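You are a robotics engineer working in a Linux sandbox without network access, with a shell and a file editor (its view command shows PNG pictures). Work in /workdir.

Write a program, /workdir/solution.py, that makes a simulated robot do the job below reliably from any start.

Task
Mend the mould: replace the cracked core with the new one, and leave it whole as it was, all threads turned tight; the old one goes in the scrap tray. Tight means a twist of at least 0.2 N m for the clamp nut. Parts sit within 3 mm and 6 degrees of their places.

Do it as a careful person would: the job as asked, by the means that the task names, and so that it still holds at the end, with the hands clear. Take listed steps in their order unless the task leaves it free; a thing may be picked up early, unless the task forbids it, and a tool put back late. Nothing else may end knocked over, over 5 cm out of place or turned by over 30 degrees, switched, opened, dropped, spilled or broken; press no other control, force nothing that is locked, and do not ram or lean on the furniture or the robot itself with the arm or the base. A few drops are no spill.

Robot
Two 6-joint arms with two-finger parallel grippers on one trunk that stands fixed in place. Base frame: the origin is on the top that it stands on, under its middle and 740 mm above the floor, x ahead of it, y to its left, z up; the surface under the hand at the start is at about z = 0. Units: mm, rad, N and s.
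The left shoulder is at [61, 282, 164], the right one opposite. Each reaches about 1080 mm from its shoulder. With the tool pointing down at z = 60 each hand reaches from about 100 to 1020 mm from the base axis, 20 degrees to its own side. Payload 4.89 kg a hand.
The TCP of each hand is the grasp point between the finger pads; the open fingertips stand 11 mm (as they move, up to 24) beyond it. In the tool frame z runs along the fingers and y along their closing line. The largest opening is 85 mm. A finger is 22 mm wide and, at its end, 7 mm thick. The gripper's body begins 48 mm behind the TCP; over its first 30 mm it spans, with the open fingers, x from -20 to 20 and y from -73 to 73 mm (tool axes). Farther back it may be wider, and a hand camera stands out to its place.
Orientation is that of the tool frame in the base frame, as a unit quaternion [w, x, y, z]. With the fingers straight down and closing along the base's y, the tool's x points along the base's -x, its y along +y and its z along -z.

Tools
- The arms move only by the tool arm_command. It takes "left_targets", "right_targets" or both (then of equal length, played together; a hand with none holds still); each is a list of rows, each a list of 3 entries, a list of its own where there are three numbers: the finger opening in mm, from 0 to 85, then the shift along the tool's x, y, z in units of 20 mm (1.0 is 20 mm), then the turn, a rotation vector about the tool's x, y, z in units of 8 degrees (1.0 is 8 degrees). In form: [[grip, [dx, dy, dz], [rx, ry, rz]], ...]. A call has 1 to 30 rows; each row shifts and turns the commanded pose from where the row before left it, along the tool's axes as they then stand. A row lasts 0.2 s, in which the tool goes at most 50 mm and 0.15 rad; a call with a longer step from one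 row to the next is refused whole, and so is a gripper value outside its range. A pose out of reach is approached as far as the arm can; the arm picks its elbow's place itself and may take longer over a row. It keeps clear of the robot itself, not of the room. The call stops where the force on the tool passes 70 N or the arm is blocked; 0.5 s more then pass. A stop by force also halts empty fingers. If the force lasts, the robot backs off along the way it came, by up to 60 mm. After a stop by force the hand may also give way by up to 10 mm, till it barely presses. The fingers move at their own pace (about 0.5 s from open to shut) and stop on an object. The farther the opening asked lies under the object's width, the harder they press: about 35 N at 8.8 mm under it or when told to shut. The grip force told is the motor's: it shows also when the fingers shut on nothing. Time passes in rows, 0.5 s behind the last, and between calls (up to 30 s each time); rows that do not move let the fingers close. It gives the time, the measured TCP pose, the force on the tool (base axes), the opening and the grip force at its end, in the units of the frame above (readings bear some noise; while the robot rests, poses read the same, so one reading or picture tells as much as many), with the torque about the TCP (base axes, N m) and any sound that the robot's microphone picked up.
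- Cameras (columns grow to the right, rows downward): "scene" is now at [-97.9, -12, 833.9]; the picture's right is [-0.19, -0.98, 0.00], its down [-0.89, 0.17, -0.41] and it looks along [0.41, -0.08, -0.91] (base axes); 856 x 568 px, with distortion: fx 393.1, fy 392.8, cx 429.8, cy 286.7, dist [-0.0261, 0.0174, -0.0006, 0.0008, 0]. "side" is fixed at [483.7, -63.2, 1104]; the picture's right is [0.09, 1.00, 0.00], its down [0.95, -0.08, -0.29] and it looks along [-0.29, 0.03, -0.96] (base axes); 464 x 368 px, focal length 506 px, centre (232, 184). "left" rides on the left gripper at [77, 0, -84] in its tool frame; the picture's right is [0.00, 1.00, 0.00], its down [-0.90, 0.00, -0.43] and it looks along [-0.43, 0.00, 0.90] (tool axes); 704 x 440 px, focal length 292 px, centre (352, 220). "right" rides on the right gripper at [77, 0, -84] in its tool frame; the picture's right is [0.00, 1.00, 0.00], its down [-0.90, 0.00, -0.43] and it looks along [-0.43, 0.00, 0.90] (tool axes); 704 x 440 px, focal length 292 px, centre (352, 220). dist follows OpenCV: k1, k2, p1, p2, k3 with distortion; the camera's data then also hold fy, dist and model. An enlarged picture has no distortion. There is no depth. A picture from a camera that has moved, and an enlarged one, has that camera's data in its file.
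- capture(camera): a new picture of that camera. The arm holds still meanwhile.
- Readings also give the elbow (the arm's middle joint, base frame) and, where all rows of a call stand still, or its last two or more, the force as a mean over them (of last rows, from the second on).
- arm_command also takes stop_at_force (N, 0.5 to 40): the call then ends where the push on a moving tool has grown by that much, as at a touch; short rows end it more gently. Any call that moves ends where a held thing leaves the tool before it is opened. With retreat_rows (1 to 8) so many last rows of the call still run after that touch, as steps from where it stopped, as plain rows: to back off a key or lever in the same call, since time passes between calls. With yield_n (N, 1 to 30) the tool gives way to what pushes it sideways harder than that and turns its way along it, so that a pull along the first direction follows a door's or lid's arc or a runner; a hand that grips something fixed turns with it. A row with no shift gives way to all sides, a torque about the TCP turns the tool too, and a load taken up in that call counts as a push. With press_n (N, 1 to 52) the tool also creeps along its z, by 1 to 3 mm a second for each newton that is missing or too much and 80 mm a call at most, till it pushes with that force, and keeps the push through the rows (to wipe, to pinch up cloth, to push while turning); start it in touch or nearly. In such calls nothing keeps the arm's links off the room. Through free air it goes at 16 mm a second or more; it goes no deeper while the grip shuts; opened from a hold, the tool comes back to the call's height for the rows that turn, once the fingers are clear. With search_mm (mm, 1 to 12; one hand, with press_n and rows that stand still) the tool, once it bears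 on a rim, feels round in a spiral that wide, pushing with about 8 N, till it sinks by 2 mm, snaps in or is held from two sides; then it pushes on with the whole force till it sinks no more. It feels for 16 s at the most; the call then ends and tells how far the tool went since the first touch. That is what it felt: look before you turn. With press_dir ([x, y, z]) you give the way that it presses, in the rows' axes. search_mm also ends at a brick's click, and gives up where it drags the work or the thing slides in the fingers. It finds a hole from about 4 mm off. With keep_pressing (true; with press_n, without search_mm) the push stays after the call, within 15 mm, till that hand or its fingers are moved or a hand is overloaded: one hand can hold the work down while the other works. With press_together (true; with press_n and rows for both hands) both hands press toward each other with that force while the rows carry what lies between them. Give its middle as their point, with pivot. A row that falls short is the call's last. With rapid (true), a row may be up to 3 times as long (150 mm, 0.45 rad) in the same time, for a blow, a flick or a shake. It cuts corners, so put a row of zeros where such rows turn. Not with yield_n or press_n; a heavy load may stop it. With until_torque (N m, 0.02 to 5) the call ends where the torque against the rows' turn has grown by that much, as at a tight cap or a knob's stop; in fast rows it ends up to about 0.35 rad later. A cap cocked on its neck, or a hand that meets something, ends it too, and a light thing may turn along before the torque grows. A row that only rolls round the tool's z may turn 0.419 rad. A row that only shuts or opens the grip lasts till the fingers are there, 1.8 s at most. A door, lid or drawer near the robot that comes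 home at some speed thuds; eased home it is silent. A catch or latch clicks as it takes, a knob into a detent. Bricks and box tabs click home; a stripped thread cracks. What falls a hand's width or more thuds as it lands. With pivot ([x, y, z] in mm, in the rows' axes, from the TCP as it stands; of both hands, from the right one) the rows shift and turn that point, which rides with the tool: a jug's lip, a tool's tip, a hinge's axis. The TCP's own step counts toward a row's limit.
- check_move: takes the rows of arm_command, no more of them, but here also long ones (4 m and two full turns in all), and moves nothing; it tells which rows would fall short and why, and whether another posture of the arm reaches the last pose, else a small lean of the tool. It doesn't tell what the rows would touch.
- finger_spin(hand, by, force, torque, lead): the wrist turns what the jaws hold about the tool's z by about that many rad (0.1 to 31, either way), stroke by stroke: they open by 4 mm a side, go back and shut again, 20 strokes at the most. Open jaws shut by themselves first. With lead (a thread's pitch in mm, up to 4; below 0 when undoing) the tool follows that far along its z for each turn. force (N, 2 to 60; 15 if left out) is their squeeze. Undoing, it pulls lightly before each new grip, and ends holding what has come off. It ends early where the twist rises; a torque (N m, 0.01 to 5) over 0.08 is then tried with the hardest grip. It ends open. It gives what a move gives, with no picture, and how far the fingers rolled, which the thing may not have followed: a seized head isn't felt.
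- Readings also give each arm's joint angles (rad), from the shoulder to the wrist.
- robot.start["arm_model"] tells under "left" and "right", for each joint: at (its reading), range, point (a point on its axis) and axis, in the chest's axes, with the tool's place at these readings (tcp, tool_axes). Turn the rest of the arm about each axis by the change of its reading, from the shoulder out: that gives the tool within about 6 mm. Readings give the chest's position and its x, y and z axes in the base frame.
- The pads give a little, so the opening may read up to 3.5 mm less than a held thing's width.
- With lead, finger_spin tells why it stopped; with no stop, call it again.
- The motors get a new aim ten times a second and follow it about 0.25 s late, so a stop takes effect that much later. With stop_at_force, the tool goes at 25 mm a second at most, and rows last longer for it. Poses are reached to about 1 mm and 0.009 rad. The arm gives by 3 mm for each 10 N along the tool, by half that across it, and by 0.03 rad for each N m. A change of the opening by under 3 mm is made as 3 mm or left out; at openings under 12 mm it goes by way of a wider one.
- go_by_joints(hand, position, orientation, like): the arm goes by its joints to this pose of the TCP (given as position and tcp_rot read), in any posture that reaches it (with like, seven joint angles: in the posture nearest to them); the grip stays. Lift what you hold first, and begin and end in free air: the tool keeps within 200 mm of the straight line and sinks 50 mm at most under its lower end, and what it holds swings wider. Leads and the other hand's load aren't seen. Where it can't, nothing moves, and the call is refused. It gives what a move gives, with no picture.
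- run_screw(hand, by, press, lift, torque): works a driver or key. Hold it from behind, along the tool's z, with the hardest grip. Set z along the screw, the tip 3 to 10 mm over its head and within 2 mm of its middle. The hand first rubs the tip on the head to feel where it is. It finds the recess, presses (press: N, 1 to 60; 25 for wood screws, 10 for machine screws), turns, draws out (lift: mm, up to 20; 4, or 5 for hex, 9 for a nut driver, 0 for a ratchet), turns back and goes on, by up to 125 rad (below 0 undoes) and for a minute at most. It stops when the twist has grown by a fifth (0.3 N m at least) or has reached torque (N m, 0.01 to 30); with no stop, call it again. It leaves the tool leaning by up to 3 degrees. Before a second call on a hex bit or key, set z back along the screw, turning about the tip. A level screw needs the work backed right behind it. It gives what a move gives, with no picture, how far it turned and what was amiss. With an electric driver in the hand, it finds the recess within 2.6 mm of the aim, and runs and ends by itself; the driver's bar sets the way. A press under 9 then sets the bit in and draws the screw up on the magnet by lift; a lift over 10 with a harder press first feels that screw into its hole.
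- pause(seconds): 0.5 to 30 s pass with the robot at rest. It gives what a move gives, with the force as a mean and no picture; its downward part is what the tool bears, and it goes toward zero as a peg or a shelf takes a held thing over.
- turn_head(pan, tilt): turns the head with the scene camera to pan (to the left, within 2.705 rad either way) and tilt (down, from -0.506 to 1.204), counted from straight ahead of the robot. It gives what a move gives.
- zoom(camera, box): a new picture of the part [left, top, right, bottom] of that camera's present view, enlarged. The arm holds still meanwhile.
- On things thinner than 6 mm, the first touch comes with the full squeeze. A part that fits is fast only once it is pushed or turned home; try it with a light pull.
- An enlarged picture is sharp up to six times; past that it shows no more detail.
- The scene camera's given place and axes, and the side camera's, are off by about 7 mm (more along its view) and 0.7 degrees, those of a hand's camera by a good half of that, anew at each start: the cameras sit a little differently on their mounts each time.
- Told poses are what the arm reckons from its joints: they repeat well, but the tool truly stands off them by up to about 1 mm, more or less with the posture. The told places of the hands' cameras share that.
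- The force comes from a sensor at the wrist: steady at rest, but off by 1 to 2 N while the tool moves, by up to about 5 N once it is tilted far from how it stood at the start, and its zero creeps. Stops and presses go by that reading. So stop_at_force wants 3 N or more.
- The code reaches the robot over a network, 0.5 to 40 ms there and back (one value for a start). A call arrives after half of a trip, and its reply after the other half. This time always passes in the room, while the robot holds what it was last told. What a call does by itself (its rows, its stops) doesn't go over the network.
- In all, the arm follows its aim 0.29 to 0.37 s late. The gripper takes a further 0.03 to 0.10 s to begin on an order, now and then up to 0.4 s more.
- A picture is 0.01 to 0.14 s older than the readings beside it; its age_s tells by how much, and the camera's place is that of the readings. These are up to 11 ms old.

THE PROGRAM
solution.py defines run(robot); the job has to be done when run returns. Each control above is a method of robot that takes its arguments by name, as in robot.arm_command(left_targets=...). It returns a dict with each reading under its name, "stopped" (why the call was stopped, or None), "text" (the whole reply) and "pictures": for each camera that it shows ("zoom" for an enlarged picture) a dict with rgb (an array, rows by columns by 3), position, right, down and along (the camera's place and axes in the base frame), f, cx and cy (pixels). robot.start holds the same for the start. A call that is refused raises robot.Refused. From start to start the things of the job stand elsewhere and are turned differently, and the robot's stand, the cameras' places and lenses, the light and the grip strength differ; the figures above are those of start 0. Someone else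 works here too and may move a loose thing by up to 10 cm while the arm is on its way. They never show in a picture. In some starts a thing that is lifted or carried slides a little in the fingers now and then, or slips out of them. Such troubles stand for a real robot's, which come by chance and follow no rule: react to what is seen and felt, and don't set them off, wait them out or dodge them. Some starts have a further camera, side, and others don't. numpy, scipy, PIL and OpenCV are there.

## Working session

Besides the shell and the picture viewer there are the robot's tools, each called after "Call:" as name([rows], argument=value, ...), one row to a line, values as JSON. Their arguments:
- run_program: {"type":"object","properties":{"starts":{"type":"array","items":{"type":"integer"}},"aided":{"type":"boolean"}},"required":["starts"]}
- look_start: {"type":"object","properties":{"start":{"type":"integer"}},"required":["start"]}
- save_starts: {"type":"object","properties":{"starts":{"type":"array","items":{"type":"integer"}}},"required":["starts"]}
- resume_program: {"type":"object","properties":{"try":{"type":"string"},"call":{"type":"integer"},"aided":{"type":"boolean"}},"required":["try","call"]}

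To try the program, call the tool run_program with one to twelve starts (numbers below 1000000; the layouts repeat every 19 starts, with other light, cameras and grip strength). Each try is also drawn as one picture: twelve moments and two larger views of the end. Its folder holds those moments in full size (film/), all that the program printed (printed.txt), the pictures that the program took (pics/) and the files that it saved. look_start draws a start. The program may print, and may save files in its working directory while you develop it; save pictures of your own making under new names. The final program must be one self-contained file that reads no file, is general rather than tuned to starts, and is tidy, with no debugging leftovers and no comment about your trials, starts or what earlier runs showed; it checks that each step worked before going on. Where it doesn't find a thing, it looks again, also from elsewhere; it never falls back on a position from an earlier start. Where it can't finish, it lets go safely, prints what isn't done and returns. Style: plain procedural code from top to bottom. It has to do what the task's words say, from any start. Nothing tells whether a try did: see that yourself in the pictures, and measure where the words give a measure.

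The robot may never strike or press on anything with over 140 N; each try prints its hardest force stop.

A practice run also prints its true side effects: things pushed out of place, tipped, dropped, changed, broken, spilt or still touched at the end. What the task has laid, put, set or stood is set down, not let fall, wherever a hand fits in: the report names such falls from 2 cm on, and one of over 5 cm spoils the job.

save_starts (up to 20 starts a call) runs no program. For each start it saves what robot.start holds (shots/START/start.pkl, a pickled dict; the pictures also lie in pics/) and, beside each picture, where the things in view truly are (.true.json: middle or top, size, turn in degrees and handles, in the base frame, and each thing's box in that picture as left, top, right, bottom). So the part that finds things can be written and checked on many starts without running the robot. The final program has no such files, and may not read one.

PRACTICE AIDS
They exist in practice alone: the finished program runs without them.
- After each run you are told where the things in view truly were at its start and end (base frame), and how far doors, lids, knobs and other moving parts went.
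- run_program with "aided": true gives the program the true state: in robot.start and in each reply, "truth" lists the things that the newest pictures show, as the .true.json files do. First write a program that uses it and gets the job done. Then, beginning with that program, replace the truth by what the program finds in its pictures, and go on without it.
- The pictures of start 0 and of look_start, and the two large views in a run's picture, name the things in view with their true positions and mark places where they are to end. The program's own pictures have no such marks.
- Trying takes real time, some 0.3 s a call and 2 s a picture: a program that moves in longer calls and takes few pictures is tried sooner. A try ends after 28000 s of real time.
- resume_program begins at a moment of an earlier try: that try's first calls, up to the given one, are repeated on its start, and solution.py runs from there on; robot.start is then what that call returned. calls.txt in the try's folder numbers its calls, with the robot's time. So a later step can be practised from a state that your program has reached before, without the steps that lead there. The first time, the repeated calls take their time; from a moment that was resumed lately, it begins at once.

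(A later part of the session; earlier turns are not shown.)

```bash
cd /workdir; d=$(ls -d runs/* | tail -1); cat $d/printed.txt | cut -c1-175 | head -75; ls $d | head -20
```

```text
calib t=36.2 m=[225.2 149.2 200.6 180.   -0.1] aim=[225. 150. 200. 180.   0.] F=[0.8, 0.1, 0.4] Tz=0.0 o=85.3 gf=0.0 
calib t=38.8 m=[225.2 149.1 200.5  90.2   0. ] aim=[225. 150. 200.  90.   0.] F=[0.0, 0.3, -0.1] Tz=0.02 o=85.3 gf=0.1 
calib t=41.4 m=[225.3 149.8 200.5   0.3  -0.1] aim=[225. 150. 200.   0.   0.] F=[0.6, 0.1, 0.0] Tz=0.01 o=85.3 gf=0.0 
calib t=44.0 m=[225.3 149.7 200.1 -89.7  -0.2] aim=[225. 150. 200. -90.   0.] F=[0.2, 0.4, 0.3] Tz=0.01 o=85.3 gf=0.0 
calib t=46.0 m=[225.6 109.6 160.1 -89.7  -0.1] aim=[225. 110. 160. -90.   0.] F=[0.2, -0.1, 0.9] Tz=0.03 o=85.3 gf=0.0 
calib t=48.6 m=[225.5 109.5 160.    0.2  -0.1] aim=[225. 110. 160.   0.   0.] F=[1.2, 0.3, 0.3] Tz=0.01 o=85.3 gf=0.1 
calib t=52.0 m=[225.5 109.6 160.4 180.2  -0.2] aim=[225. 110. 160. 180.   0.] F=[0.4, 0.0, -0.1] Tz=0.01 o=85.3 gf=0.1 
calib t=54.2 m=[224.8 189.3 160.5 180.2  -0.2] aim=[225. 190. 160. 180.   0.] F=[0.1, 0.0, 0.3] Tz=0.0 o=85.3 gf=0.1 
calib t=56.8 m=[225.  189.3 160.4  90.4  -0.1] aim=[225. 190. 160.  90.   0.] F=[0.1, -0.4, 0.2] Tz=0.0 o=85.3 gf=0.1 
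calib t=59.4 m=[225.  189.3 160.2   0.3  -0. ] aim=[225. 190. 160.   0.   0.] F=[-0.1, -0.2, 0.6] Tz=-0.01 o=85.3 gf=0.1 
nutgrip t=68.4 m=[ 225.    82.2  132.5 -108.    -0. ] aim=[ 225.    82.   132.  -108.1    0. ] F=[0.1, 0.5, 0.2] Tz=0.04 o=26.6 gf=39.5 
break t=69.5 m=[ 225.    82.3  132.5 -100.     0.1] aim=[ 225.    82.   132.  -100.1    0. ] F=[-2.8, 0.6, 0.4] Tz=0.0 o=26.6 gf=39.0 
break t=70.6 m=[224.8  82.4 132.2 -91.8  -0. ] aim=[225.   82.  132.  -92.1   0. ] F=[-4.0, 0.9, 0.9] Tz=-0.03 o=26.6 gf=39.1 
break t=71.6 m=[224.8  82.4 132.3 -84.    0. ] aim=[225.   82.  132.  -84.1   0. ] F=[-3.1, 0.4, 0.5] Tz=-0.02 o=26.6 gf=39.2 
{'name': 'clamp nut', 'centre': [225.0, 82.0, 114.0], 'size': [28.0, 28.0, 15.0], 'yaw': -66.0, 'tilt': 0, 'foot_top_z': [106.0, 121.0]}
stroke t=129.1 m=[224.9  82.1 141.3 224.   -0. ] aim=[225.   82.  138.8 223.9   0. ] F=[-0.2, -0.1, 0.1] Tz=-0.04 o=26.6 gf=40.6 
pull t=130.5 m=[224.9  82.1 141.3 223.9  -0. ] aim=[225.   82.  141.3 223.9   0. ] F=[-0.4, -0.3, -0.3] Tz=-0.01 o=26.6 gf=40.0 stopped in row 4 (right hand): the force on the
stroke t=141.2 m=[225.3  81.7 139.5 224.   -0.1] aim=[225.   82.  140.  223.9   0. ] F=[0.6, 0.4, 0.4] Tz=0.0 o=26.6 gf=39.9 
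pull t=142.9 m=[225.3  82.1 143.8 224.   -0.1] aim=[225.   82.  144.  223.9   0. ] F=[0.0, 0.1, -0.7] Tz=-0.01 o=26.6 gf=40.4 
   inhand clamp nut off (array([-0.3, -0.1, 18.8]), 0, 198, [225.0, 82.0, 125.0]) o 26.6
   inhand clamp nut lifted (array([ 0.2, -0.3, 18.1]), 0, 198, [225.0, 82.0, 142.0]) o 26.6
   inhand clamp nut overspot (array([-0.3,  0.3, 19.4]), 0, 198, [121.0, 140.0, 27.0]) o 26.6
put nut-1 t=157.6 m=[120.8 140.3  26.    0.2   0.1] aim=[120. 140.  26.   0.   0.] F=[0.6, 0.0, 0.8] Tz=0.02 o=26.6 gf=39.8 stopped in row 12 (right hand): the force on the to
nutgrip t=169.2 m=[ 224.8  217.8  131.9 -101.4   -0.3] aim=[ 225.   218.   132.  -101.6    0. ] F=[-2.6, 0.3, 1.0] Tz=-0.03 o=26.6 gf=40.0 
break t=170.3 m=[224.8 217.8 131.9 -93.6  -0.3] aim=[225.  218.  132.  -93.6   0. ] F=[-3.9, 0.1, 0.4] Tz=-0.02 o=26.6 gf=40.4 
break t=171.3 m=[224.8 217.8 131.9 -85.9  -0.1] aim=[225.  218.  132.  -85.6   0. ] F=[-3.7, 0.1, 1.2] Tz=-0.03 o=26.6 gf=39.9 
break t=172.4 m=[224.8 217.8 132.  -77.9  -0.1] aim=[225.  218.  132.  -77.6   0. ] F=[-3.5, -0.2, 1.0] Tz=-0.02 o=26.6 gf=39.6 
{'name': 'clamp nut', 'centre': [225.0, 218.0, 114.0], 'size': [28.0, 28.0, 15.0], 'yaw': -66.0, 'tilt': 0, 'foot_top_z': [106.0, 121.0]}
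stroke t=230.4 m=[224.8 217.9 141.  230.4  -0.2] aim=[225.  218.  138.8 230.4   0. ] F=[-4.3, 1.0, 0.4] Tz=-0.04 o=26.6 gf=39.8 
pull t=231.8 m=[224.8 217.9 141.  230.5  -0.2] aim=[225.  218.  141.  230.4   0. ] F=[-1.3, 0.7, -0.3] Tz=-0.02 o=26.6 gf=40.0 stopped in row 4 (right hand): the force on the 
stroke t=242.5 m=[225.2 217.8 140.5 230.6   0. ] aim=[225.  218.  140.  230.4   0. ] F=[-0.4, 0.1, 0.0] Tz=-0.02 o=26.6 gf=39.2 
pull t=244.2 m=[225.2 217.8 144.6 230.6   0. ] aim=[225.  218.  144.  230.4   0. ] F=[-0.4, 0.5, -0.7] Tz=-0.03 o=26.6 gf=40.3 
   inhand clamp nut off (array([ 0. , -0.3, 19.6]), 0, 197, [225.0, 218.0, 125.0]) o 26.6
   inhand clamp nut lifted (array([ 0.1, -0.2, 19.9]), 0, 197, [225.0, 218.0, 141.0]) o 26.6
   inhand clamp nut overspot (array([-0.3, -0.4, 19.1]), 0, 198, [381.0, 100.0, 28.0]) o 26.6
put nut1 t=256.0 m=[380.1  99.8  27.1  90.1  -0.2] aim=[380.  100.   27.1  90.    0. ] F=[0.3, 0.4, 0.9] Tz=0.01 o=26.6 gf=39.6 stopped in row 12 (right hand): the force on th
plategrip t=267.8 m=[225.  149.3  93.1  90.   -0.1] aim=[225. 150.  93.  90.   0.] F=[-2.6, -2.4, 2.5] Tz=0.01 o=56.2 gf=39.5 
   inhand cavity plate grasp (array([-0.7, -0. , 10.1]), 0, 180, [225.0, 150.0, 83.0]) o 56.2
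platelift t=271.7 m=[225.3 149.  159.6  90.2  -0.1] aim=[225. 150. 160.  90.   0.] F=[0.1, 0.4, -10.0] Tz=-0.03 o=56.2 gf=39.9 
   inhand cavity plate lifted (array([0. , 0.3, 9.6]), 0, 180, [225.0, 149.0, 150.0]) o 56.2
   inhand cavity plate overspot (array([-0.5, -0.3,  9.7]), 1, 180, [341.0, -21.0, 33.0]) o 56.2
put plate t=280.3 m=[340.1 -20.2  23.1  29.9  -0.1] aim=[340.  -20.   23.1  30.    0. ] F=[0.3, 0.0, -9.0] Tz=0.0 o=56.2 gf=40.2 stopped in row 12 (right hand): the force on t
cracked side [  0. -26.]
crackgrip t=299.0 m=[225.  123.6  96.1  90.    0.2] aim=[225.  124.   96.5  90.    0. ] F=[-0.8, 0.5, 0.8] Tz=0.01 o=24.5 gf=39.4 
   inhand cracked core grasp (array([-0.5, -0. , 23.1]), 0, 180, [225.0, 124.0, 73.0]) o 24.5
   inhand cracked core lifted (array([-0.5, -0.2, 22.8]), 0, 180, [225.0, 124.0, 107.0]) o 24.5
   inhand cracked core overtray (array([ 0.2,  0.2, 23.3]), 0, 180, [320.0, -191.0, 56.0]) o 24.5
intray t=310.7 m=[ 320.7 -190.5   40.2   89.8    0.1] aim=[ 320.  -190.    40.2   90.     0. ] F=[0.9, 0.7, 1.0] Tz=0.02 o=24.5 gf=39.7 stopped in row 17 (right hand): the for
gripped core t=320.3 m=[185.3 -30.1  36.7  89.8   0.2] aim=[185.  -29.   36.5  90.    0. ] F=[-0.5, 0.1, 1.3] Tz=0.02 o=24.5 gf=40.3 
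   inhand new core grasp (array([-1.2, -0.7, 23.7]), 0, 326, [186.0, -29.0, 13.0]) o 24.5
   inhand new core lifted (array([-1.9, -0.5, 24.3]), 0, 326, [186.0, -28.0, 37.0]) o 24.5
   inhand new core overpocket (array([-1.4, -0.6, 24.1]), 0, 326, [226.0, 125.0, 106.0]) o 24.5
inpocket t=328.8 m=[224.8 122.8 120.   89.8  -0.2] aim=[225. 124. 120.  90.   0.] F=[0.8, 0.2, -1.1] Tz=-0.03 o=24.5 gf=39.5 stopped in row 8 (right hand): the force on the to
   inhand new core in (array([-1.1, -0.2, 24. ]), 0, 326, [225.0, 124.0, 96.0]) o 24.5
gripped plate t=341.1 m=[340.6 -20.3  22.9  30.   -0.2] aim=[340. -20.  23.  30.   0.] F=[0.8, -2.2, 4.2] Tz=0.02 o=56.2 gf=39.3 
   inhand cavity plate grasp (array([-0.5,  0.1,  9.9]), 0, 180, [341.0, -20.0, 13.0]) o 56.2
   inhand cavity plate lifted (array([-0. ,  0.3,  9.5]), 0, 180, [340.0, -21.0, 38.0]) o 56.2
   inhand cavity plate overpillars (array([-0.1, -0.1,  9.9]), 0, 180, [225.0, 149.0, 142.0]) o 56.2
plateon t=352.4 m=[224.9 149.5  92.9  90.   -0.2] aim=[225.  150.   92.9  90.    0. ] F=[0.0, -0.7, -8.6] Tz=-0.02 o=56.2 gf=39.2 stopped in row 24 (right hand): the force on 
   inhand cavity plate on (array([ 0.5, -0.1,  9.9]), 0, 180, [225.0, 149.0, 83.0]) o 56.2
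[{'name': 'new core', 'centre': [225.0, 124.0, 73.0], 'size': [30.0, 30.0, 26.0], 'yaw': 53.0, 'tilt': 0, 'foot_top_z': [60.0, 86.0]}, {'name': 'cavity plate', 'centre': [225.
gripped nut-1 t=363.7 m=[120.7 139.5  26.9  30.2  -0.2] aim=[120.  140.   26.4  30.    0. ] F=[-0.2, 0.3, 0.6] Tz=0.0 o=26.6 gf=40.4 
   inhand clamp nut grasp (array([-0.4,  0.3, 18.9]), 1, 168, [121.0, 140.0, 8.0]) o 26.6
   inhand clamp nut lifted (array([-0.7,  0.2, 19.6]), 1, 168, [121.0, 140.0, 32.0]) o 26.6
   inhand clamp nut overstud (array([-0.4, -0.1, 19. ]), 1, 168, [225.0, 81.0, 136.0]) o 26.6
onstud t=376.9 m=[225.2  82.  140.7 224.   -0. ] aim=[225.   82.  140.7 223.9   0. ] F=[0.3, 0.9, 0.0] Tz=0.03 o=26.6 gf=39.8 stopped in row 13 (right hand): the force on the 
screw t=381.2 m=[ 224.9   82.2  139.5 -108.4    0.3] aim=[ 225.    82.   139.5 -108.1    0. ] F=[-3.1, 3.4, 0.8] Tz=0.02 o=26.6 gf=39.8 
   inhand clamp nut started (array([-0.3,  0.2, 19.5]), 0, 167, [225.0, 82.0, 120.0]) o 26.6
screw t=392.7 m=[ 224.7   81.8  138.  -107.6    0.1] aim=[ 225.    82.   138.  -108.1    0. ] F=[-3.1, 2.8, 2.1] Tz=0.01 o=26.6 gf=40.4 
screw t=404.0 m=[ 225.    81.9  135.5 -107.7   -0. ] aim=[ 225.    82.   135.5 -108.1    0. ] F=[-3.3, 2.9, 2.1] Tz=0.04 o=26.6 gf=39.2 
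screw t=415.4 m=[ 224.8   82.   133.2 -107.8    0. ] aim=[ 225.    82.   133.2 -108.1    0. ] F=[-3.3, 2.7, 2.7] Tz=0.01 o=26.6 gf=40.2 
screw t=426.8 m=[ 224.9   82.1  130.8 -107.8    0.1] aim=[ 225.    82.   130.8 -108.1    0. ] F=[-3.3, 2.6, 2.1] Tz=0.0 o=26.6 gf=39.5 
screw t=439.0 m=[ 224.6   81.8  128.9 -108.     0.1] aim=[ 225.    82.   128.9 -108.1    0. ] F=[-4.1, -1.9, 3.5] Tz=0.06 o=26.6 gf=39.4 
screw t=447.1 m=[225.1  82.3 129.  220.9   0.3] aim=[225.1  82.3 129.  220.9   0.3] F=[0.8, -0.4, 1.3] Tz=-0.08 o=26.6 gf=40.2 stopped in row 3 (right hand): the torque grew b
tight t=458.6 m=[225.   82.1 131.4  38.5   0.4] aim=[225.   82.  132.   37.9   0.3] F=[-0.5, 0.3, -0.5] Tz=0.01 o=26.3 gf=40.2 
calls.txt
d001_survey.json
d001_survey.png
d002_scene.json
d002_scene.png
d003_survey.json
d003_survey.png
d004_survey.json
d004_survey.png
d005_survey.json
d005_survey.png
d006_survey.json
d006_survey.png
d007_survey.json
d007_survey.png
d008_calib.json
d008_calib.png
d009_calib.json
d009_calib.png
d010_calib.json
```

```bash
cd /workdir; ls; ls dev runs; cat dev/p1.py
```

```text
dev
pics
runs
shots
solution.py
start0
dev:
a1.py
e1.py
e2.py
e3.py
e4.py
e5.py
e6.py
e7.py
e8.py
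lib0.py
mont.py
p1.py
tools.py

runs:
002_start0
003_start0
004_start0
005_start0
006_start0
007_start0
008_start0
009_start0
010_start0
011_start0
012_start0
013_start0
014_start3
015_start1
import numpy as np
import cv2
from scipy import ndimage
from scipy.optimize import least_squares
from scipy.spatial.transform import Rotation

HAND = "right"
ARM_BASE = {"right": np.array([60.0, -420.0]), "left": np.array([60.0, 420.0])}
WRIST_OFFSET = 127.0
ROLL_RANGE = 166.0
CAMERA_PLACE = np.array([77.0, 0.0, -84.0])
STUD_OFFSET = 68.0
POCKET_OFFSET = 26.0
PITCH = 1.25

state = {}
world = {}


class Failed(Exception):
    """A step of the job could not be done."""


# ---------------------------------------------------------------- motion

def orient(yaw, tilt=0.0):
    return Rotation.from_euler("ZY", [yaw, 180.0 + tilt], degrees=True).as_matrix()


def unit(angle):
    return np.array([np.cos(np.radians(angle)), np.sin(np.radians(angle))])


def tip_reach(opening):
    return float(np.interp(opening, [0, 10, 28, 40, 56, 70, 85], [25.1, 25.0, 23.9, 22.7, 20.1, 16.5, 11.0]))


def heading(hand, xy):
    """Direction of the arm's plane, which is also the middle of the wrist's roll range."""
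    d = np.asarray(xy[:2], float) - ARM_BASE[hand]
    lean = np.degrees(np.arcsin(min(1.0, WRIST_OFFSET / np.hypot(*d))))
    return np.degrees(np.arctan2(d[1], d[0])) + (lean if hand == "left" else -lean)


def reading(hand, name):
    return np.array(state["reply"][hand + "_" + name], float)


def measured(hand):
    """The hand's pose as [x, y, z, yaw, tilt] and as a rotation matrix."""
    w, x, y, z = reading(hand, "tcp_rot")
    rot = Rotation.from_quat([x, y, z, w]).as_matrix()
    joints = np.degrees(reading(hand, "joint angles"))
    rough = (joints[0] - joints[6]) * (1 if hand == "right" else -1)
    yaw = np.degrees(np.arctan2(-rot[0, 1], rot[1, 1]))
    yaw += 360.0 * round((rough - yaw) / 360.0)
    tilt = np.degrees(np.arctan2(rot[2, 0], -rot[2, 2]))
    return np.array([*reading(hand, "position"), yaw, tilt]), rot


def resync(hand):
    state["aim"][hand], state["rot"][hand] = measured(hand)


def aim(hand):
    return state["aim"][hand].copy()


def line(start, goal, step, turn=8.0):
    """Poses from start to goal, one for each row, easing in and out."""
    need = max(np.linalg.norm(goal[:3] - start[:3]) / step, np.linalg.norm(goal[3:] - start[3:]) / turn, 1e-6)
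    count = max(1, int(np.ceil(need)))
    if count < 3:
        weights = np.ones(count)
    else:
        weights = np.concatenate([[0.3, 0.7], np.ones(count - 2), [0.7, 0.3]])
    return [start + (goal - start) * share for share in np.cumsum(weights) / weights.sum()]


def rows_for(hand, poses, grip):
    place, rot, rows = aim(hand)[:3], state["rot"][hand], []
    for pose in poses:
        after = orient(pose[3], pose[4])
        turn = Rotation.from_matrix(rot.T @ after).as_rotvec(degrees=True)
        rows.append([float(grip), (rot.T @ (pose[:3] - place) / 20.0).tolist(), (turn / 8.0).tolist()])
        place, rot = pose[:3], after
    return rows


def play(hand, poses, rest=0, **options):
    """Run the hand through the poses; returns why it stopped, or an empty text."""
    poses = list(poses) + [poses[-1]] * rest
    level = orient(*aim(hand)[3:])
    if Rotation.from_matrix(level.T @ state["rot"][hand]).magnitude() > 0.002:
        poses.insert(0, aim(hand))
    while poses:
        part, poses = poses[:30], poses[30:]
        start = aim(hand)
        rows = rows_for(hand, part, state["grip"][hand])
        state["reply"] = state["robot"].arm_command(**{hand + "_targets": rows}, **options)
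        why = state["reply"]["stopped"] or ""
        now, goal = measured(hand)[0], part[-1].copy()
        if "on the row's line" in why:
            way = goal - start
            goal = start + way * np.clip((now - start)[:3] @ way[:3] / max(way[:3] @ way[:3], 1e-9), -1, 1)
        elif why:
            resync(hand)
            return why
        elif "press_n" in options:
            goal[2] = now[2]
        if np.linalg.norm(now[:3] - goal[:3]) > 5.0 or np.abs(now[3:] - goal[3:]).max() > 5.0:
            resync(hand)
            return why or "fell short"
        state["aim"][hand], state["rot"][hand] = goal, orient(goal[3], goal[4])
        if why:
            return why
    return ""


def move(hand, xy=None, z=None, yaw=None, tilt=None, step=35.0, turn=8.0, rest=0, **options):
    start, goal = aim(hand), aim(hand)
    for where, value in ((slice(0, 2), xy), (2, z), (3, yaw), (4, tilt)):
        if value is not None:
            goal[where] = value
    return play(hand, line(start, goal, step, turn), rest, **options)


def set_grip(hand, opening):
    state["grip"][hand] = opening
    play(hand, [aim(hand)], rest=1)
    return float(reading(hand, "opening"))


def in_reach(hand, poses):
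    """Ask the arm whether it can run through these poses."""
    fine, last = [], aim(hand)
    for pose in poses:
        count = int(np.ceil(max(np.abs(pose[3:] - last[3:]).max() / 120.0, 1)))
        fine += [last + (pose - last) * (i + 1) / count for i in range(count)]
        last = pose
    try:
        reply = state["robot"].check_move(**{hand + "_targets": rows_for(hand, fine, state["grip"][hand])})
    except state["robot"].Refused:
        return False
    return "short" not in reply["text"]


# ---------------------------------------------------------------- clearance

def on_mould(along, across=0.0):
    """A place on the mould, given along its length and across it."""
    x, y, _, yaw = world["mould"]
    return np.array([x, y]) + along * unit(yaw) + across * unit(yaw - 90.0)


def obstacles(without=()):
    """Everything known on the bench as upright boxes: x, y, yaw, half length, half width, top."""
    boxes = [(0, 0, 0, 50, 50, 60), (-20, 0, 0, 92, 32, 100), (0, 0, 0, 18, 18, 900),
             (60, 420, 0, 80, 80, 240), (60, -420, 0, 80, 80, 240)]
    if "mould" in world and "mould" not in without:
        x, y, z, yaw = world["mould"]
        boxes += [(x, y, yaw, 111, 49, z + 18), (x, y, yaw, 56, 45, z + 62), (x, y, yaw, 86, 29, z + 71)]
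        boxes += [(x, y, yaw, 42, 16, z + 87)] + [(*on_mould(s * STUD_OFFSET), yaw, 8, 8, z + 122) for s in (-1, 1)]
        if world["closed"]:
            boxes += [(x, y, yaw, 86, 29, z + 97), (x, y, yaw, 84, 27, z + 122)]
    if "leaflet" in world:
        x, y, yaw = world["leaflet"]
        for back in range(0, 140, 10):
            boxes.append((*(np.array([x, y]) + (back + 200) / 2 * unit(yaw)), yaw, (200 - back) / 2, 215,
                          min(268, 2 * back + 20)))
    for name, thing in world["things"].items():
        if name not in without:
            boxes.append((*thing["xy"], thing["yaw"], *thing["box"]))
    return np.array(boxes, float)


def clearance(points, boxes):
    """Least distance from the points to the boxes."""
    d = points[:, None, :2] - boxes[None, :, :2]
    c, s = np.cos(np.radians(boxes[:, 2])), np.sin(np.radians(boxes[:, 2]))
    u = np.maximum(np.abs(d[..., 0] * c + d[..., 1] * s) - boxes[:, 3], 0)
    v = np.maximum(np.abs(d[..., 1] * c - d[..., 0] * s) - boxes[:, 4], 0)
    w = np.maximum(points[:, None, 2] - boxes[:, 5], 0)
    return float(np.sqrt((u * u + v * v + w * w).min()))


def grid(xs, ys, z):
    return np.array([(x, y, z) for x in xs for y in ys], float)


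def hand_shape(opening):
    """Points on the underside of the fingers, the gripper's body and the camera, in the tool frame."""
    tip, half = tip_reach(opening), opening / 2.0
    parts = []
    for z, thick, wide in ((tip, 7, 11), (tip - 14, 9, 11), (tip - 28, 15, 11), (tip - 42, 26, 15)):
        ys = np.linspace(half, half + thick, 2 + thick // 14)
        parts.append(grid((-wide, 0, wide), np.concatenate([ys, -ys]), z))
    parts.append(grid((-20, 0, 20), np.linspace(-1, 1, 11) * max(66, half + 31), -46))
    parts.append(np.array([(*(45 * unit(a)), -78) for a in range(0, 360, 30)]))
    parts.append(grid((55, 77, 98), (-24, 0, 24), -68))
    return np.concatenate(parts)


def hand_points(hand, pose, shape):
    rot = orient(pose[3], pose[4])
    ahead = unit(heading(hand, pose))
    aside = np.array([ahead[1], -ahead[0]]) * (1 if hand == "right" else -1)
    wrist = pose[:3] - 242 * rot[:, 2]
    links = [(*(wrist[:2] + a * ahead + b * aside), wrist[2] - 55)
             for a, b in ((55, 0), (0, -50), (-100, -60), (-45, 127), (-45, 190), (-150, 190))]
    return np.concatenate([pose[:3] + shape @ rot.T, np.array(links)])


def load_shape(hand):
    """Points on the underside of what the hand carries, in the tool frame."""
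    load = state["load"].get(hand)
    if load is None:
        return np.zeros((0, 3))
    length, width = load["box"][:2]
    return grid(np.linspace(-length, length, 3 + int(length // 10)), (-width, 0, width), load["hang"])


def route_clearance(hand, poses, boxes):
    shape = np.concatenate([hand_shape(max(float(reading(hand, "opening")), state["grip"][hand])), load_shape(hand)])
    steps = [pose for a, b in zip(poses, poses[1:]) for pose in line(a, b, 18.0, 12.0)]
    return min(clearance(hand_points(hand, pose, shape), boxes) for pose in steps)


def plan_route(hand, goal, without=()):
    """Poses that lead up, across and down to the goal, clear of the things on the bench and of the robot."""
    start, boxes = aim(hand), obstacles(without)
    hang = max([25.0, *load_shape(hand)[:, 2]])
    lowest = max(start[2], goal[2])
    if np.linalg.norm(goal[:2] - start[:2]) > 30 or np.abs(goal[3:] - start[3:]).max() > 15:
        lowest = max(lowest, hang + 60)
    hubs = [(start[:2] + goal[:2]) / 2 + shift for shift in ((70, 0), (-70, 0), (140, 0), (-140, 0))]
    best = None
    for z in sorted({lowest, max(lowest, hang + 138), max(lowest, hang + 190), max(lowest, hang + 300)}):
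        first, last = np.array([*start[:2], z, *start[3:]]), np.array([*goal[:2], z, *goal[3:]])
        ways = [[], [np.array([*last[:3], *first[3:]])], [np.array([*first[:3], *last[3:]])]]
        ways += [[np.array([*hub, z, *first[3:]]), np.array([*hub, z, *last[3:]])] for hub in hubs]
        for way in ways:
            across = [first, *way, last]
            if any(abs(pose[3] - heading(hand, pose)) > ROLL_RANGE + 5 for pose in across[1:]):
                continue
            room = route_clearance(hand, across, boxes)
            if (best is None or room > best[0] + 1) and in_reach(hand, across + [goal]):
                best = (room, across + [goal])
                if room >= 10:
                    return best[1]
    return best[1] if best and best[0] > 1 else None


def travel(hand, xy, z, yaw, tilt=0.0, without=(), step=35.0):
    """Go to a pose by a clear route; returns why it stopped, or an empty text."""
    goal = np.array([*xy, z, yaw, tilt], float)
    route = plan_route(hand, goal, without)
    if route is None:
        return "no clear route"
    poses, last = [], aim(hand)
    for pose in route:
        if np.abs(pose - last).max() > 1e-6:
            only_roll = np.abs(np.delete(pose - last, 3)).max() < 1e-6 and abs(pose[4]) < 1e-6
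            poses += line(last, pose, step, 20.0 if only_roll and hand not in state["load"] else 8.0)
            last = pose
    return play(hand, poses or [goal], rest=2)


def yaws_at(hand, xy, spacing=15.0):
    middle = heading(hand, xy)
    return [yaw for yaw in np.arange(-360.0, 361.0, spacing) if abs(yaw - middle) <= ROLL_RANGE]


def ranked_grasps(hand, name, xy, z, opening, choices):
    """The (yaw, tilt) choices that leave the hand room around a thing, best first."""
    boxes, shape, ranked = obstacles([name]), hand_shape(opening), []
    for yaw, tilt in choices:
        pose = np.array([*xy, z, yaw, tilt])
        room = clearance(hand_points(hand, pose, shape), boxes)
        eye = pose[:3] + [0, 0, 25] + orient(yaw, tilt) @ CAMERA_PLACE
        sight = clearance(np.linspace([*xy, 20.0], eye, 14), boxes)
        if room > 1.5:
            ranked.append((min(room, 14) + 0.7 * min(sight, 14) - abs(yaw - aim(hand)[3]) / 120, yaw, tilt))
    return [(yaw, tilt) for _, yaw, tilt in sorted(ranked, reverse=True)]


def swing_aside(hand):
    """Fold an arm away to its own side, high above the bench."""
    side = 1 if hand == "left" else -1
    state["grip"][hand] = 85
    move(hand, z=max(aim(hand)[2], 380.0))
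    start, poses = aim(hand), []
    first = np.degrees(np.arctan2(*(start[:2] - ARM_BASE[hand])[::-1]))
    radius, last = np.linalg.norm(start[:2] - ARM_BASE[hand]), start
    for share in np.linspace(0, 1, 25)[1:]:
        xy = ARM_BASE[hand] + (radius + (480 - radius) * min(1, 3 * share)) * unit(first + (side * 105 - first) * share)
        pose = np.array([*xy, start[2], start[3] + (side * 120 - start[3]) * share, 0.0])
        poses += line(last, pose, 48.0, 8.4)
        last = pose
    return play(hand, poses)
```

```bash
cd /workdir; cat dev/a1.py; cat dev/tools.py; cat dev/mont.py
```

```text
# ---- aided development job
import json
np.set_printoptions(precision=1, suppress=True, linewidth=160)
BOX={'clamp nut':(14,14,15),'new core':(15,15,26),'cavity plate':(85,28,46),'scrap tray':(65,50,32)}
def log(tag):
    r=state['reply'];h=HAND
    print(f"{tag} t={r['t']} m={measured(h)[0]} aim={aim(h)} F={r[h+'_wrist_force']} Tz={r[h+'_torque'][2]} o={r[h+'_opening']} gf={r[h+'_grip_force']} {(r['stopped'] or '')[:70]}")
def snap(tag,cam='right'):
    r=state['robot'].capture(camera=cam)
    p=r['pictures'][cam]
    state['n']=state.get('n',0)+1
    cv2.imwrite(f"d{state['n']:03d}_{tag}.png",p['rgb'][...,::-1])
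    d={k:(v.tolist() if hasattr(v,'tolist') else v) for k,v in p.items() if k!='rgb'}
    d['truth']=r['truth'];d['pose']=measured(HAND)[0].tolist();d['opening']=state['reply']['right_opening']
    json.dump(d,open(f"d{state['n']:03d}_{tag}.json",'w'))
    state['truth']=[t for t in r['truth'] if 'centre' in t]
    return state['truth']
def tfind(name,near=None):
    c=[t for t in state['truth'] if t['name']==name]
    if near is not None:c.sort(key=lambda t:np.linalg.norm(np.array(t['centre'][:len(near)])-near))
    return c[0] if c else None
def inhand(name,tag):
    snap('held_'+name.replace(' ','')+'_'+tag);m,R=measured(HAND)
    t=tfind(name,m[:3])
    print('   inhand',name,tag,(R.T@(np.array(t['centre'])-m[:3]),t['tilt'],round((t['yaw']-m[3])%360),t['centre']) if t else None,'o',state['reply']['right_opening'])
def must(why,tag):
    if why:
        log('STOP '+tag+' '+why);snap('stop');print(state['truth']);snap('stop_scene','scene');print(state['truth'])
        state['reply']=state['robot'].pause(seconds=1.5);snap('stop2_scene','scene');print(state['truth'])
        raise Failed(tag+why)
def spot(box,yaws,z,opening):
    best=None;boxes=obstacles();sh=hand_shape(opening)
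    for x in range(120,480,20):
        for y in range(-400,200,20):
            if np.hypot(x-60,y+420)<300 or np.hypot(x,y)<150:continue
            for yaw in yaws:
                pose=np.array([x,y,z,yaw,0.])
                own=grid(np.linspace(-box[0],box[0],9),(-box[1],0,box[1]),z)
                room=clearance(hand_points(HAND,pose,np.concatenate([sh,own])),boxes)
                sc=min(room,35)*8-np.linalg.norm(pose[:2]-on_mould(0))
                if room>12 and(best is None or sc>best[0]):best=(sc,np.array([x,y],float),yaw)
    return best[1:]
def put(name,kind,hang,opening,yaws):
    xy,yaw=spot(BOX[kind],yaws,hang,opening)
    must(travel(HAND,xy,hang+20,yaw),'carry '+name);inhand(kind,'overspot')
    w=move(HAND,z=hang-6,step=2.5,stop_at_force=4);log('put '+name)
    set_grip(HAND,opening);state['load'].pop(HAND)
    world['things'][name]=dict(xy=xy,yaw=yaw,box=BOX[kind])
    move(HAND,z=hang+45,rest=1);snap('placed_'+kind.replace(' ',''))
def pick(name,kind,z,opening,hang):
    th=world['things'][name]
    for k in range(5):
        ch=[(y,0) for y in yaws_at(HAND,th['xy'])] if kind!='cavity plate' else [(y,0) for y in (th['yaw'],th['yaw']+360,th['yaw']-360) if abs(y-heading(HAND,th['xy']))<166]
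        state['grip'][HAND]=opening
        for yaw,tilt in ranked_grasps(HAND,name,th['xy'],z,opening,ch):
            if plan_route(HAND,np.array([*th['xy'],z,yaw,0.]),[name]) is not None:break
        must(travel(HAND,th['xy'],th['box'][2]+12+tip_reach(opening),yaw),'to '+name)
        snap('hover_'+kind.replace(' ',''));t=tfind(kind,np.array([*th['xy'],10]))
        if t is None or np.linalg.norm(np.array(t['centre'][:2])-th['xy'])>1.5:
            move(HAND,z=200,rest=1);snap('relook');t=tfind(kind,np.array([*th['xy'],10]))
            print('   MOVED',name,th['xy'],t)
            th['xy']=np.array(t['centre'][:2])
            if kind=='cavity plate':th['yaw']+=(t['yaw']-th['yaw']+90)%180-90
            continue
        break
    must(move(HAND,z=z,step=4,stop_at_force=6),'down '+name)
    set_grip(HAND,0);log('gripped '+name)
    del world['things'][name];state['load'][HAND]=dict(box=BOX[kind],hang=hang)
    inhand(kind,'grasp')
    must(move(HAND,z=z+25,step=15),'lift '+name);inhand(kind,'lifted')
def unscrew(s):
    xy=on_mould(s*68);mid=heading(HAND,xy);lo,hi=mid-ROLL_RANGE,mid+ROLL_RANGE
    state['grip'][HAND]=42
    must(travel(HAND,xy,158,lo),'to nut');snap('overnut')
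    must(move(HAND,z=132,step=4,stop_at_force=6),'down nut')
    for k in range(11):
        set_grip(HAND,0)
        if k==0:
            log('nutgrip')
            for i in range(3):
                move(HAND,yaw=aim(HAND)[3]+8,turn=4);log('break')
            snap('broke');print(tfind('clamp nut',np.array([*xy,114])))
        z=aim(HAND)[2]+PITCH*(hi-aim(HAND)[3])/360
        must(move(HAND,z=z,yaw=hi,turn=23),'spin')
        if k>=5:
            log('stroke')
            w=move(HAND,z=z+4,step=1.5,stop_at_force=4);log('pull')
            if not w:break
        set_grip(HAND,38);move(HAND,xy=xy,z=z,yaw=lo,turn=23)
    state['load'][HAND]=dict(box=BOX['clamp nut'],hang=26)
    inhand('clamp nut','off')
    must(move(HAND,z=160,step=4),'lift nut');inhand('clamp nut','lifted')
def screw(s):
    xy=on_mould(s*68);mid=heading(HAND,xy);lo,hi=mid-ROLL_RANGE,mid+ROLL_RANGE
    must(travel(HAND,xy,155,hi),'to stud');inhand('clamp nut','overstud')
    w=move(HAND,z=136,step=1.5,stop_at_force=4);log('onstud')
    for k in range(11):
        w=move(HAND,yaw=lo,turn=23,press_n=3,until_torque=0.15);log('screw')
        if k==0:inhand('clamp nut','started')
        z=aim(HAND)[2]
        set_grip(HAND,38)
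        if w:break
        move(HAND,xy=xy,z=z,yaw=hi,turn=23);set_grip(HAND,0)
    state['load'].pop(HAND)
    move(HAND,xy=xy,z=132,yaw=mid+40,turn=23);set_grip(HAND,0)
    move(HAND,yaw=mid-20,turn=2.2,until_torque=0.4);log('tight')
    set_grip(HAND,42);move(HAND,z=160,rest=1);snap('nutdone');print(tfind('clamp nut',np.array([*xy,114])))
def job():
    T=[t for t in state['reply']['truth'] if 'centre' in t];state['truth']=T
    c=tfind('cavity plate')['centre']
    world.update(things={},closed=True)
    must(swing_aside('left'),'swing')
    move(HAND,z=max(aim(HAND)[2],340))
    seen={}
    for x,y,yaw in ((250,-230,0),(200,-180,90),(250,50,0),(250,280,0),(350,200,180),(300,-30,180)):
        must(move(HAND,xy=(x,y),z=340,yaw=yaw,rest=2),'survey')
        for t in snap('survey'):seen[t['name']]=t
        if y==-230:
            state['reply']=state['robot'].turn_head(pan=0,tilt=1.15);snap('scene','scene')
    world['mould']=np.array([c[0],c[1],0,90.])
    t=seen['leaflet'];a=t['yaw']+90
    world['leaflet']=(*(np.array(t['centre'][:2])-96*unit(a)),a)
    for n,k in(('core','new core'),('tray','scrap tray')):
        world['things'][n]=dict(xy=np.array(seen[k]['centre'][:2]),yaw=seen[k]['yaw'],box=BOX[k])
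    for al,z,yaw in((0,200,180),(0,200,90),(0,200,0),(0,200,-90),(-40,160,-90),(-40,160,0),(-40,160,180),(40,160,180),(40,160,90),(40,160,0)):
        must(travel(HAND,on_mould(al),z,yaw),'calib');snap('calib');log('calib')
    for s in(-1,1):
        unscrew(s);put(f'nut{s}','clamp nut',26,42,(0,90))
    state['grip'][HAND]=80
    must(travel(HAND,on_mould(0),155,90),'to plate');snap('overplate')
    must(move(HAND,z=93,step=5,stop_at_force=6),'down plate');set_grip(HAND,0);log('plategrip')
    inhand('cavity plate','grasp')
    must(move(HAND,z=160,step=5),'lift plate');log('platelift');inhand('cavity plate','lifted')
    world['closed']=False;state['load'][HAND]=dict(box=BOX['cavity plate'],hang=23)
    put('plate','cavity plate',23,80,(90,60,120,30,150,0))
    state['grip'][HAND]=60
    for yaw in(0,180):
        must(travel(HAND,on_mould(0),165,yaw),'look cores');snap('cores')
    xy=np.array(tfind('cracked core')['centre'][:2]);print('cracked side',xy-on_mould(0))
    state['grip'][HAND]=42
    must(travel(HAND,xy,155,90),'to cracked');snap('overcracked')
    must(move(HAND,z=96.5,step=5,stop_at_force=6),'down cracked');set_grip(HAND,0);log('crackgrip');inhand('cracked core','grasp')
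    must(move(HAND,z=130,step=5),'lift cracked');state['load'][HAND]=dict(box=BOX['new core'],hang=37);inhand('cracked core','lifted')
    th=world['things']['tray']
    for k in range(3):
        for yaw,_ in ranked_grasps(HAND,'tray',th['xy'],41,42,[(y,0) for y in yaws_at(HAND,th['xy'])]):
            if plan_route(HAND,np.array([*th['xy'],41,yaw,0.]),['tray']) is not None:break
        must(travel(HAND,th['xy'],80,yaw),'to tray');inhand('cracked core','overtray')
        t=tfind('scrap tray')
        if np.linalg.norm(np.array(t['centre'][:2])-th['xy'])<5:break
        print('   MOVED tray',t);th['xy']=np.array(t['centre'][:2]);th['yaw']=t['yaw']
    move(HAND,z=33,step=3,stop_at_force=4);log('intray');snap('intray');set_grip(HAND,42);state['load'].pop(HAND);move(HAND,z=110,rest=1);snap('traydone')
    pick('core','new core',36.5,48,37)
    must(travel(HAND,xy,170,90),'to pocket');must(move(HAND,z=130,rest=1),'dn');inhand('new core','overpocket')
    move(HAND,z=92,step=2.5,stop_at_force=5);log('inpocket');inhand('new core','in')
    set_grip(HAND,42);state['load'].pop(HAND);move(HAND,z=160,rest=1);snap('coredone')
    pick('plate','cavity plate',23,80,23)
    must(travel(HAND,on_mould(0),152,90),'to pillars');inhand('cavity plate','overpillars')
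    move(HAND,z=88,step=3,stop_at_force=14);log('plateon');inhand('cavity plate','on')
    set_grip(HAND,80);state['load'].pop(HAND);move(HAND,z=170,rest=1);world['closed']=True;print(snap('platedone'))
    for s in(-1,1):
        pick(f'nut{s}','clamp nut',26.4,42,26.4);screw(s)
    state['grip'][HAND]=85
    travel(HAND,on_mould(0),200,0);snap('final')
def run(robot):
    state.update(robot=robot,reply=robot.start,aim={},rot={},grip={'left':85,'right':85},load={})
    for h in('left','right'):resync(h)
    try:job()
    except Failed as e:print('FAILED',e)
    print('END')
import json,numpy as np,cv2
from PIL import Image
def load(f):
    d=json.load(open(f.replace('.png','.json')))
    d={k:(np.array(v,float) if isinstance(v,list) else v) for k,v in d.items()}
    d['rgb']=np.array(Image.open(f).convert('RGB'))
    return d
def proj(p,P):
    q=np.asarray(P,float)-p['position']
    z=q@p['along']
    return np.stack([p['cx']+p['f']*(q@p['right'])/z,p['cy']+p['f']*(q@p['down'])/z],-1)
def ray(p,u,v):
    return p['along']+p['right']*(u-p['cx'])/p['f']+p['down']*(v-p['cy'])/p['f']
def hit(p,u,v,z):
    d=ray(p,u,v);return p['position']+d*(z-p['position'][2])/d[2]
def tri(obs):
    A=np.zeros((3,3));b=np.zeros(3)
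    for p,u,v in obs:
        d=ray(p,u,v);d/=np.linalg.norm(d);M=np.eye(3)-np.outer(d,d);A+=M;b+=M@p['position']
    return np.linalg.solve(A,b)
import sys
from PIL import Image
out=sys.argv[1];cols=int(sys.argv[2]);w=int(sys.argv[3]);fs=sys.argv[4:]
ims=[Image.open(f).convert('RGB') for f in fs]
ims=[i.resize((w,int(i.height*w/i.width)),Image.LANCZOS) for i in ims]
h=max(i.height for i in ims)
W=Image.new('RGB',(w*cols,h*((len(ims)+cols-1)//cols)))
for k,i in enumerate(ims):W.paste(i,((k%cols)*w,(k//cols)*h))
W.save(out)
```

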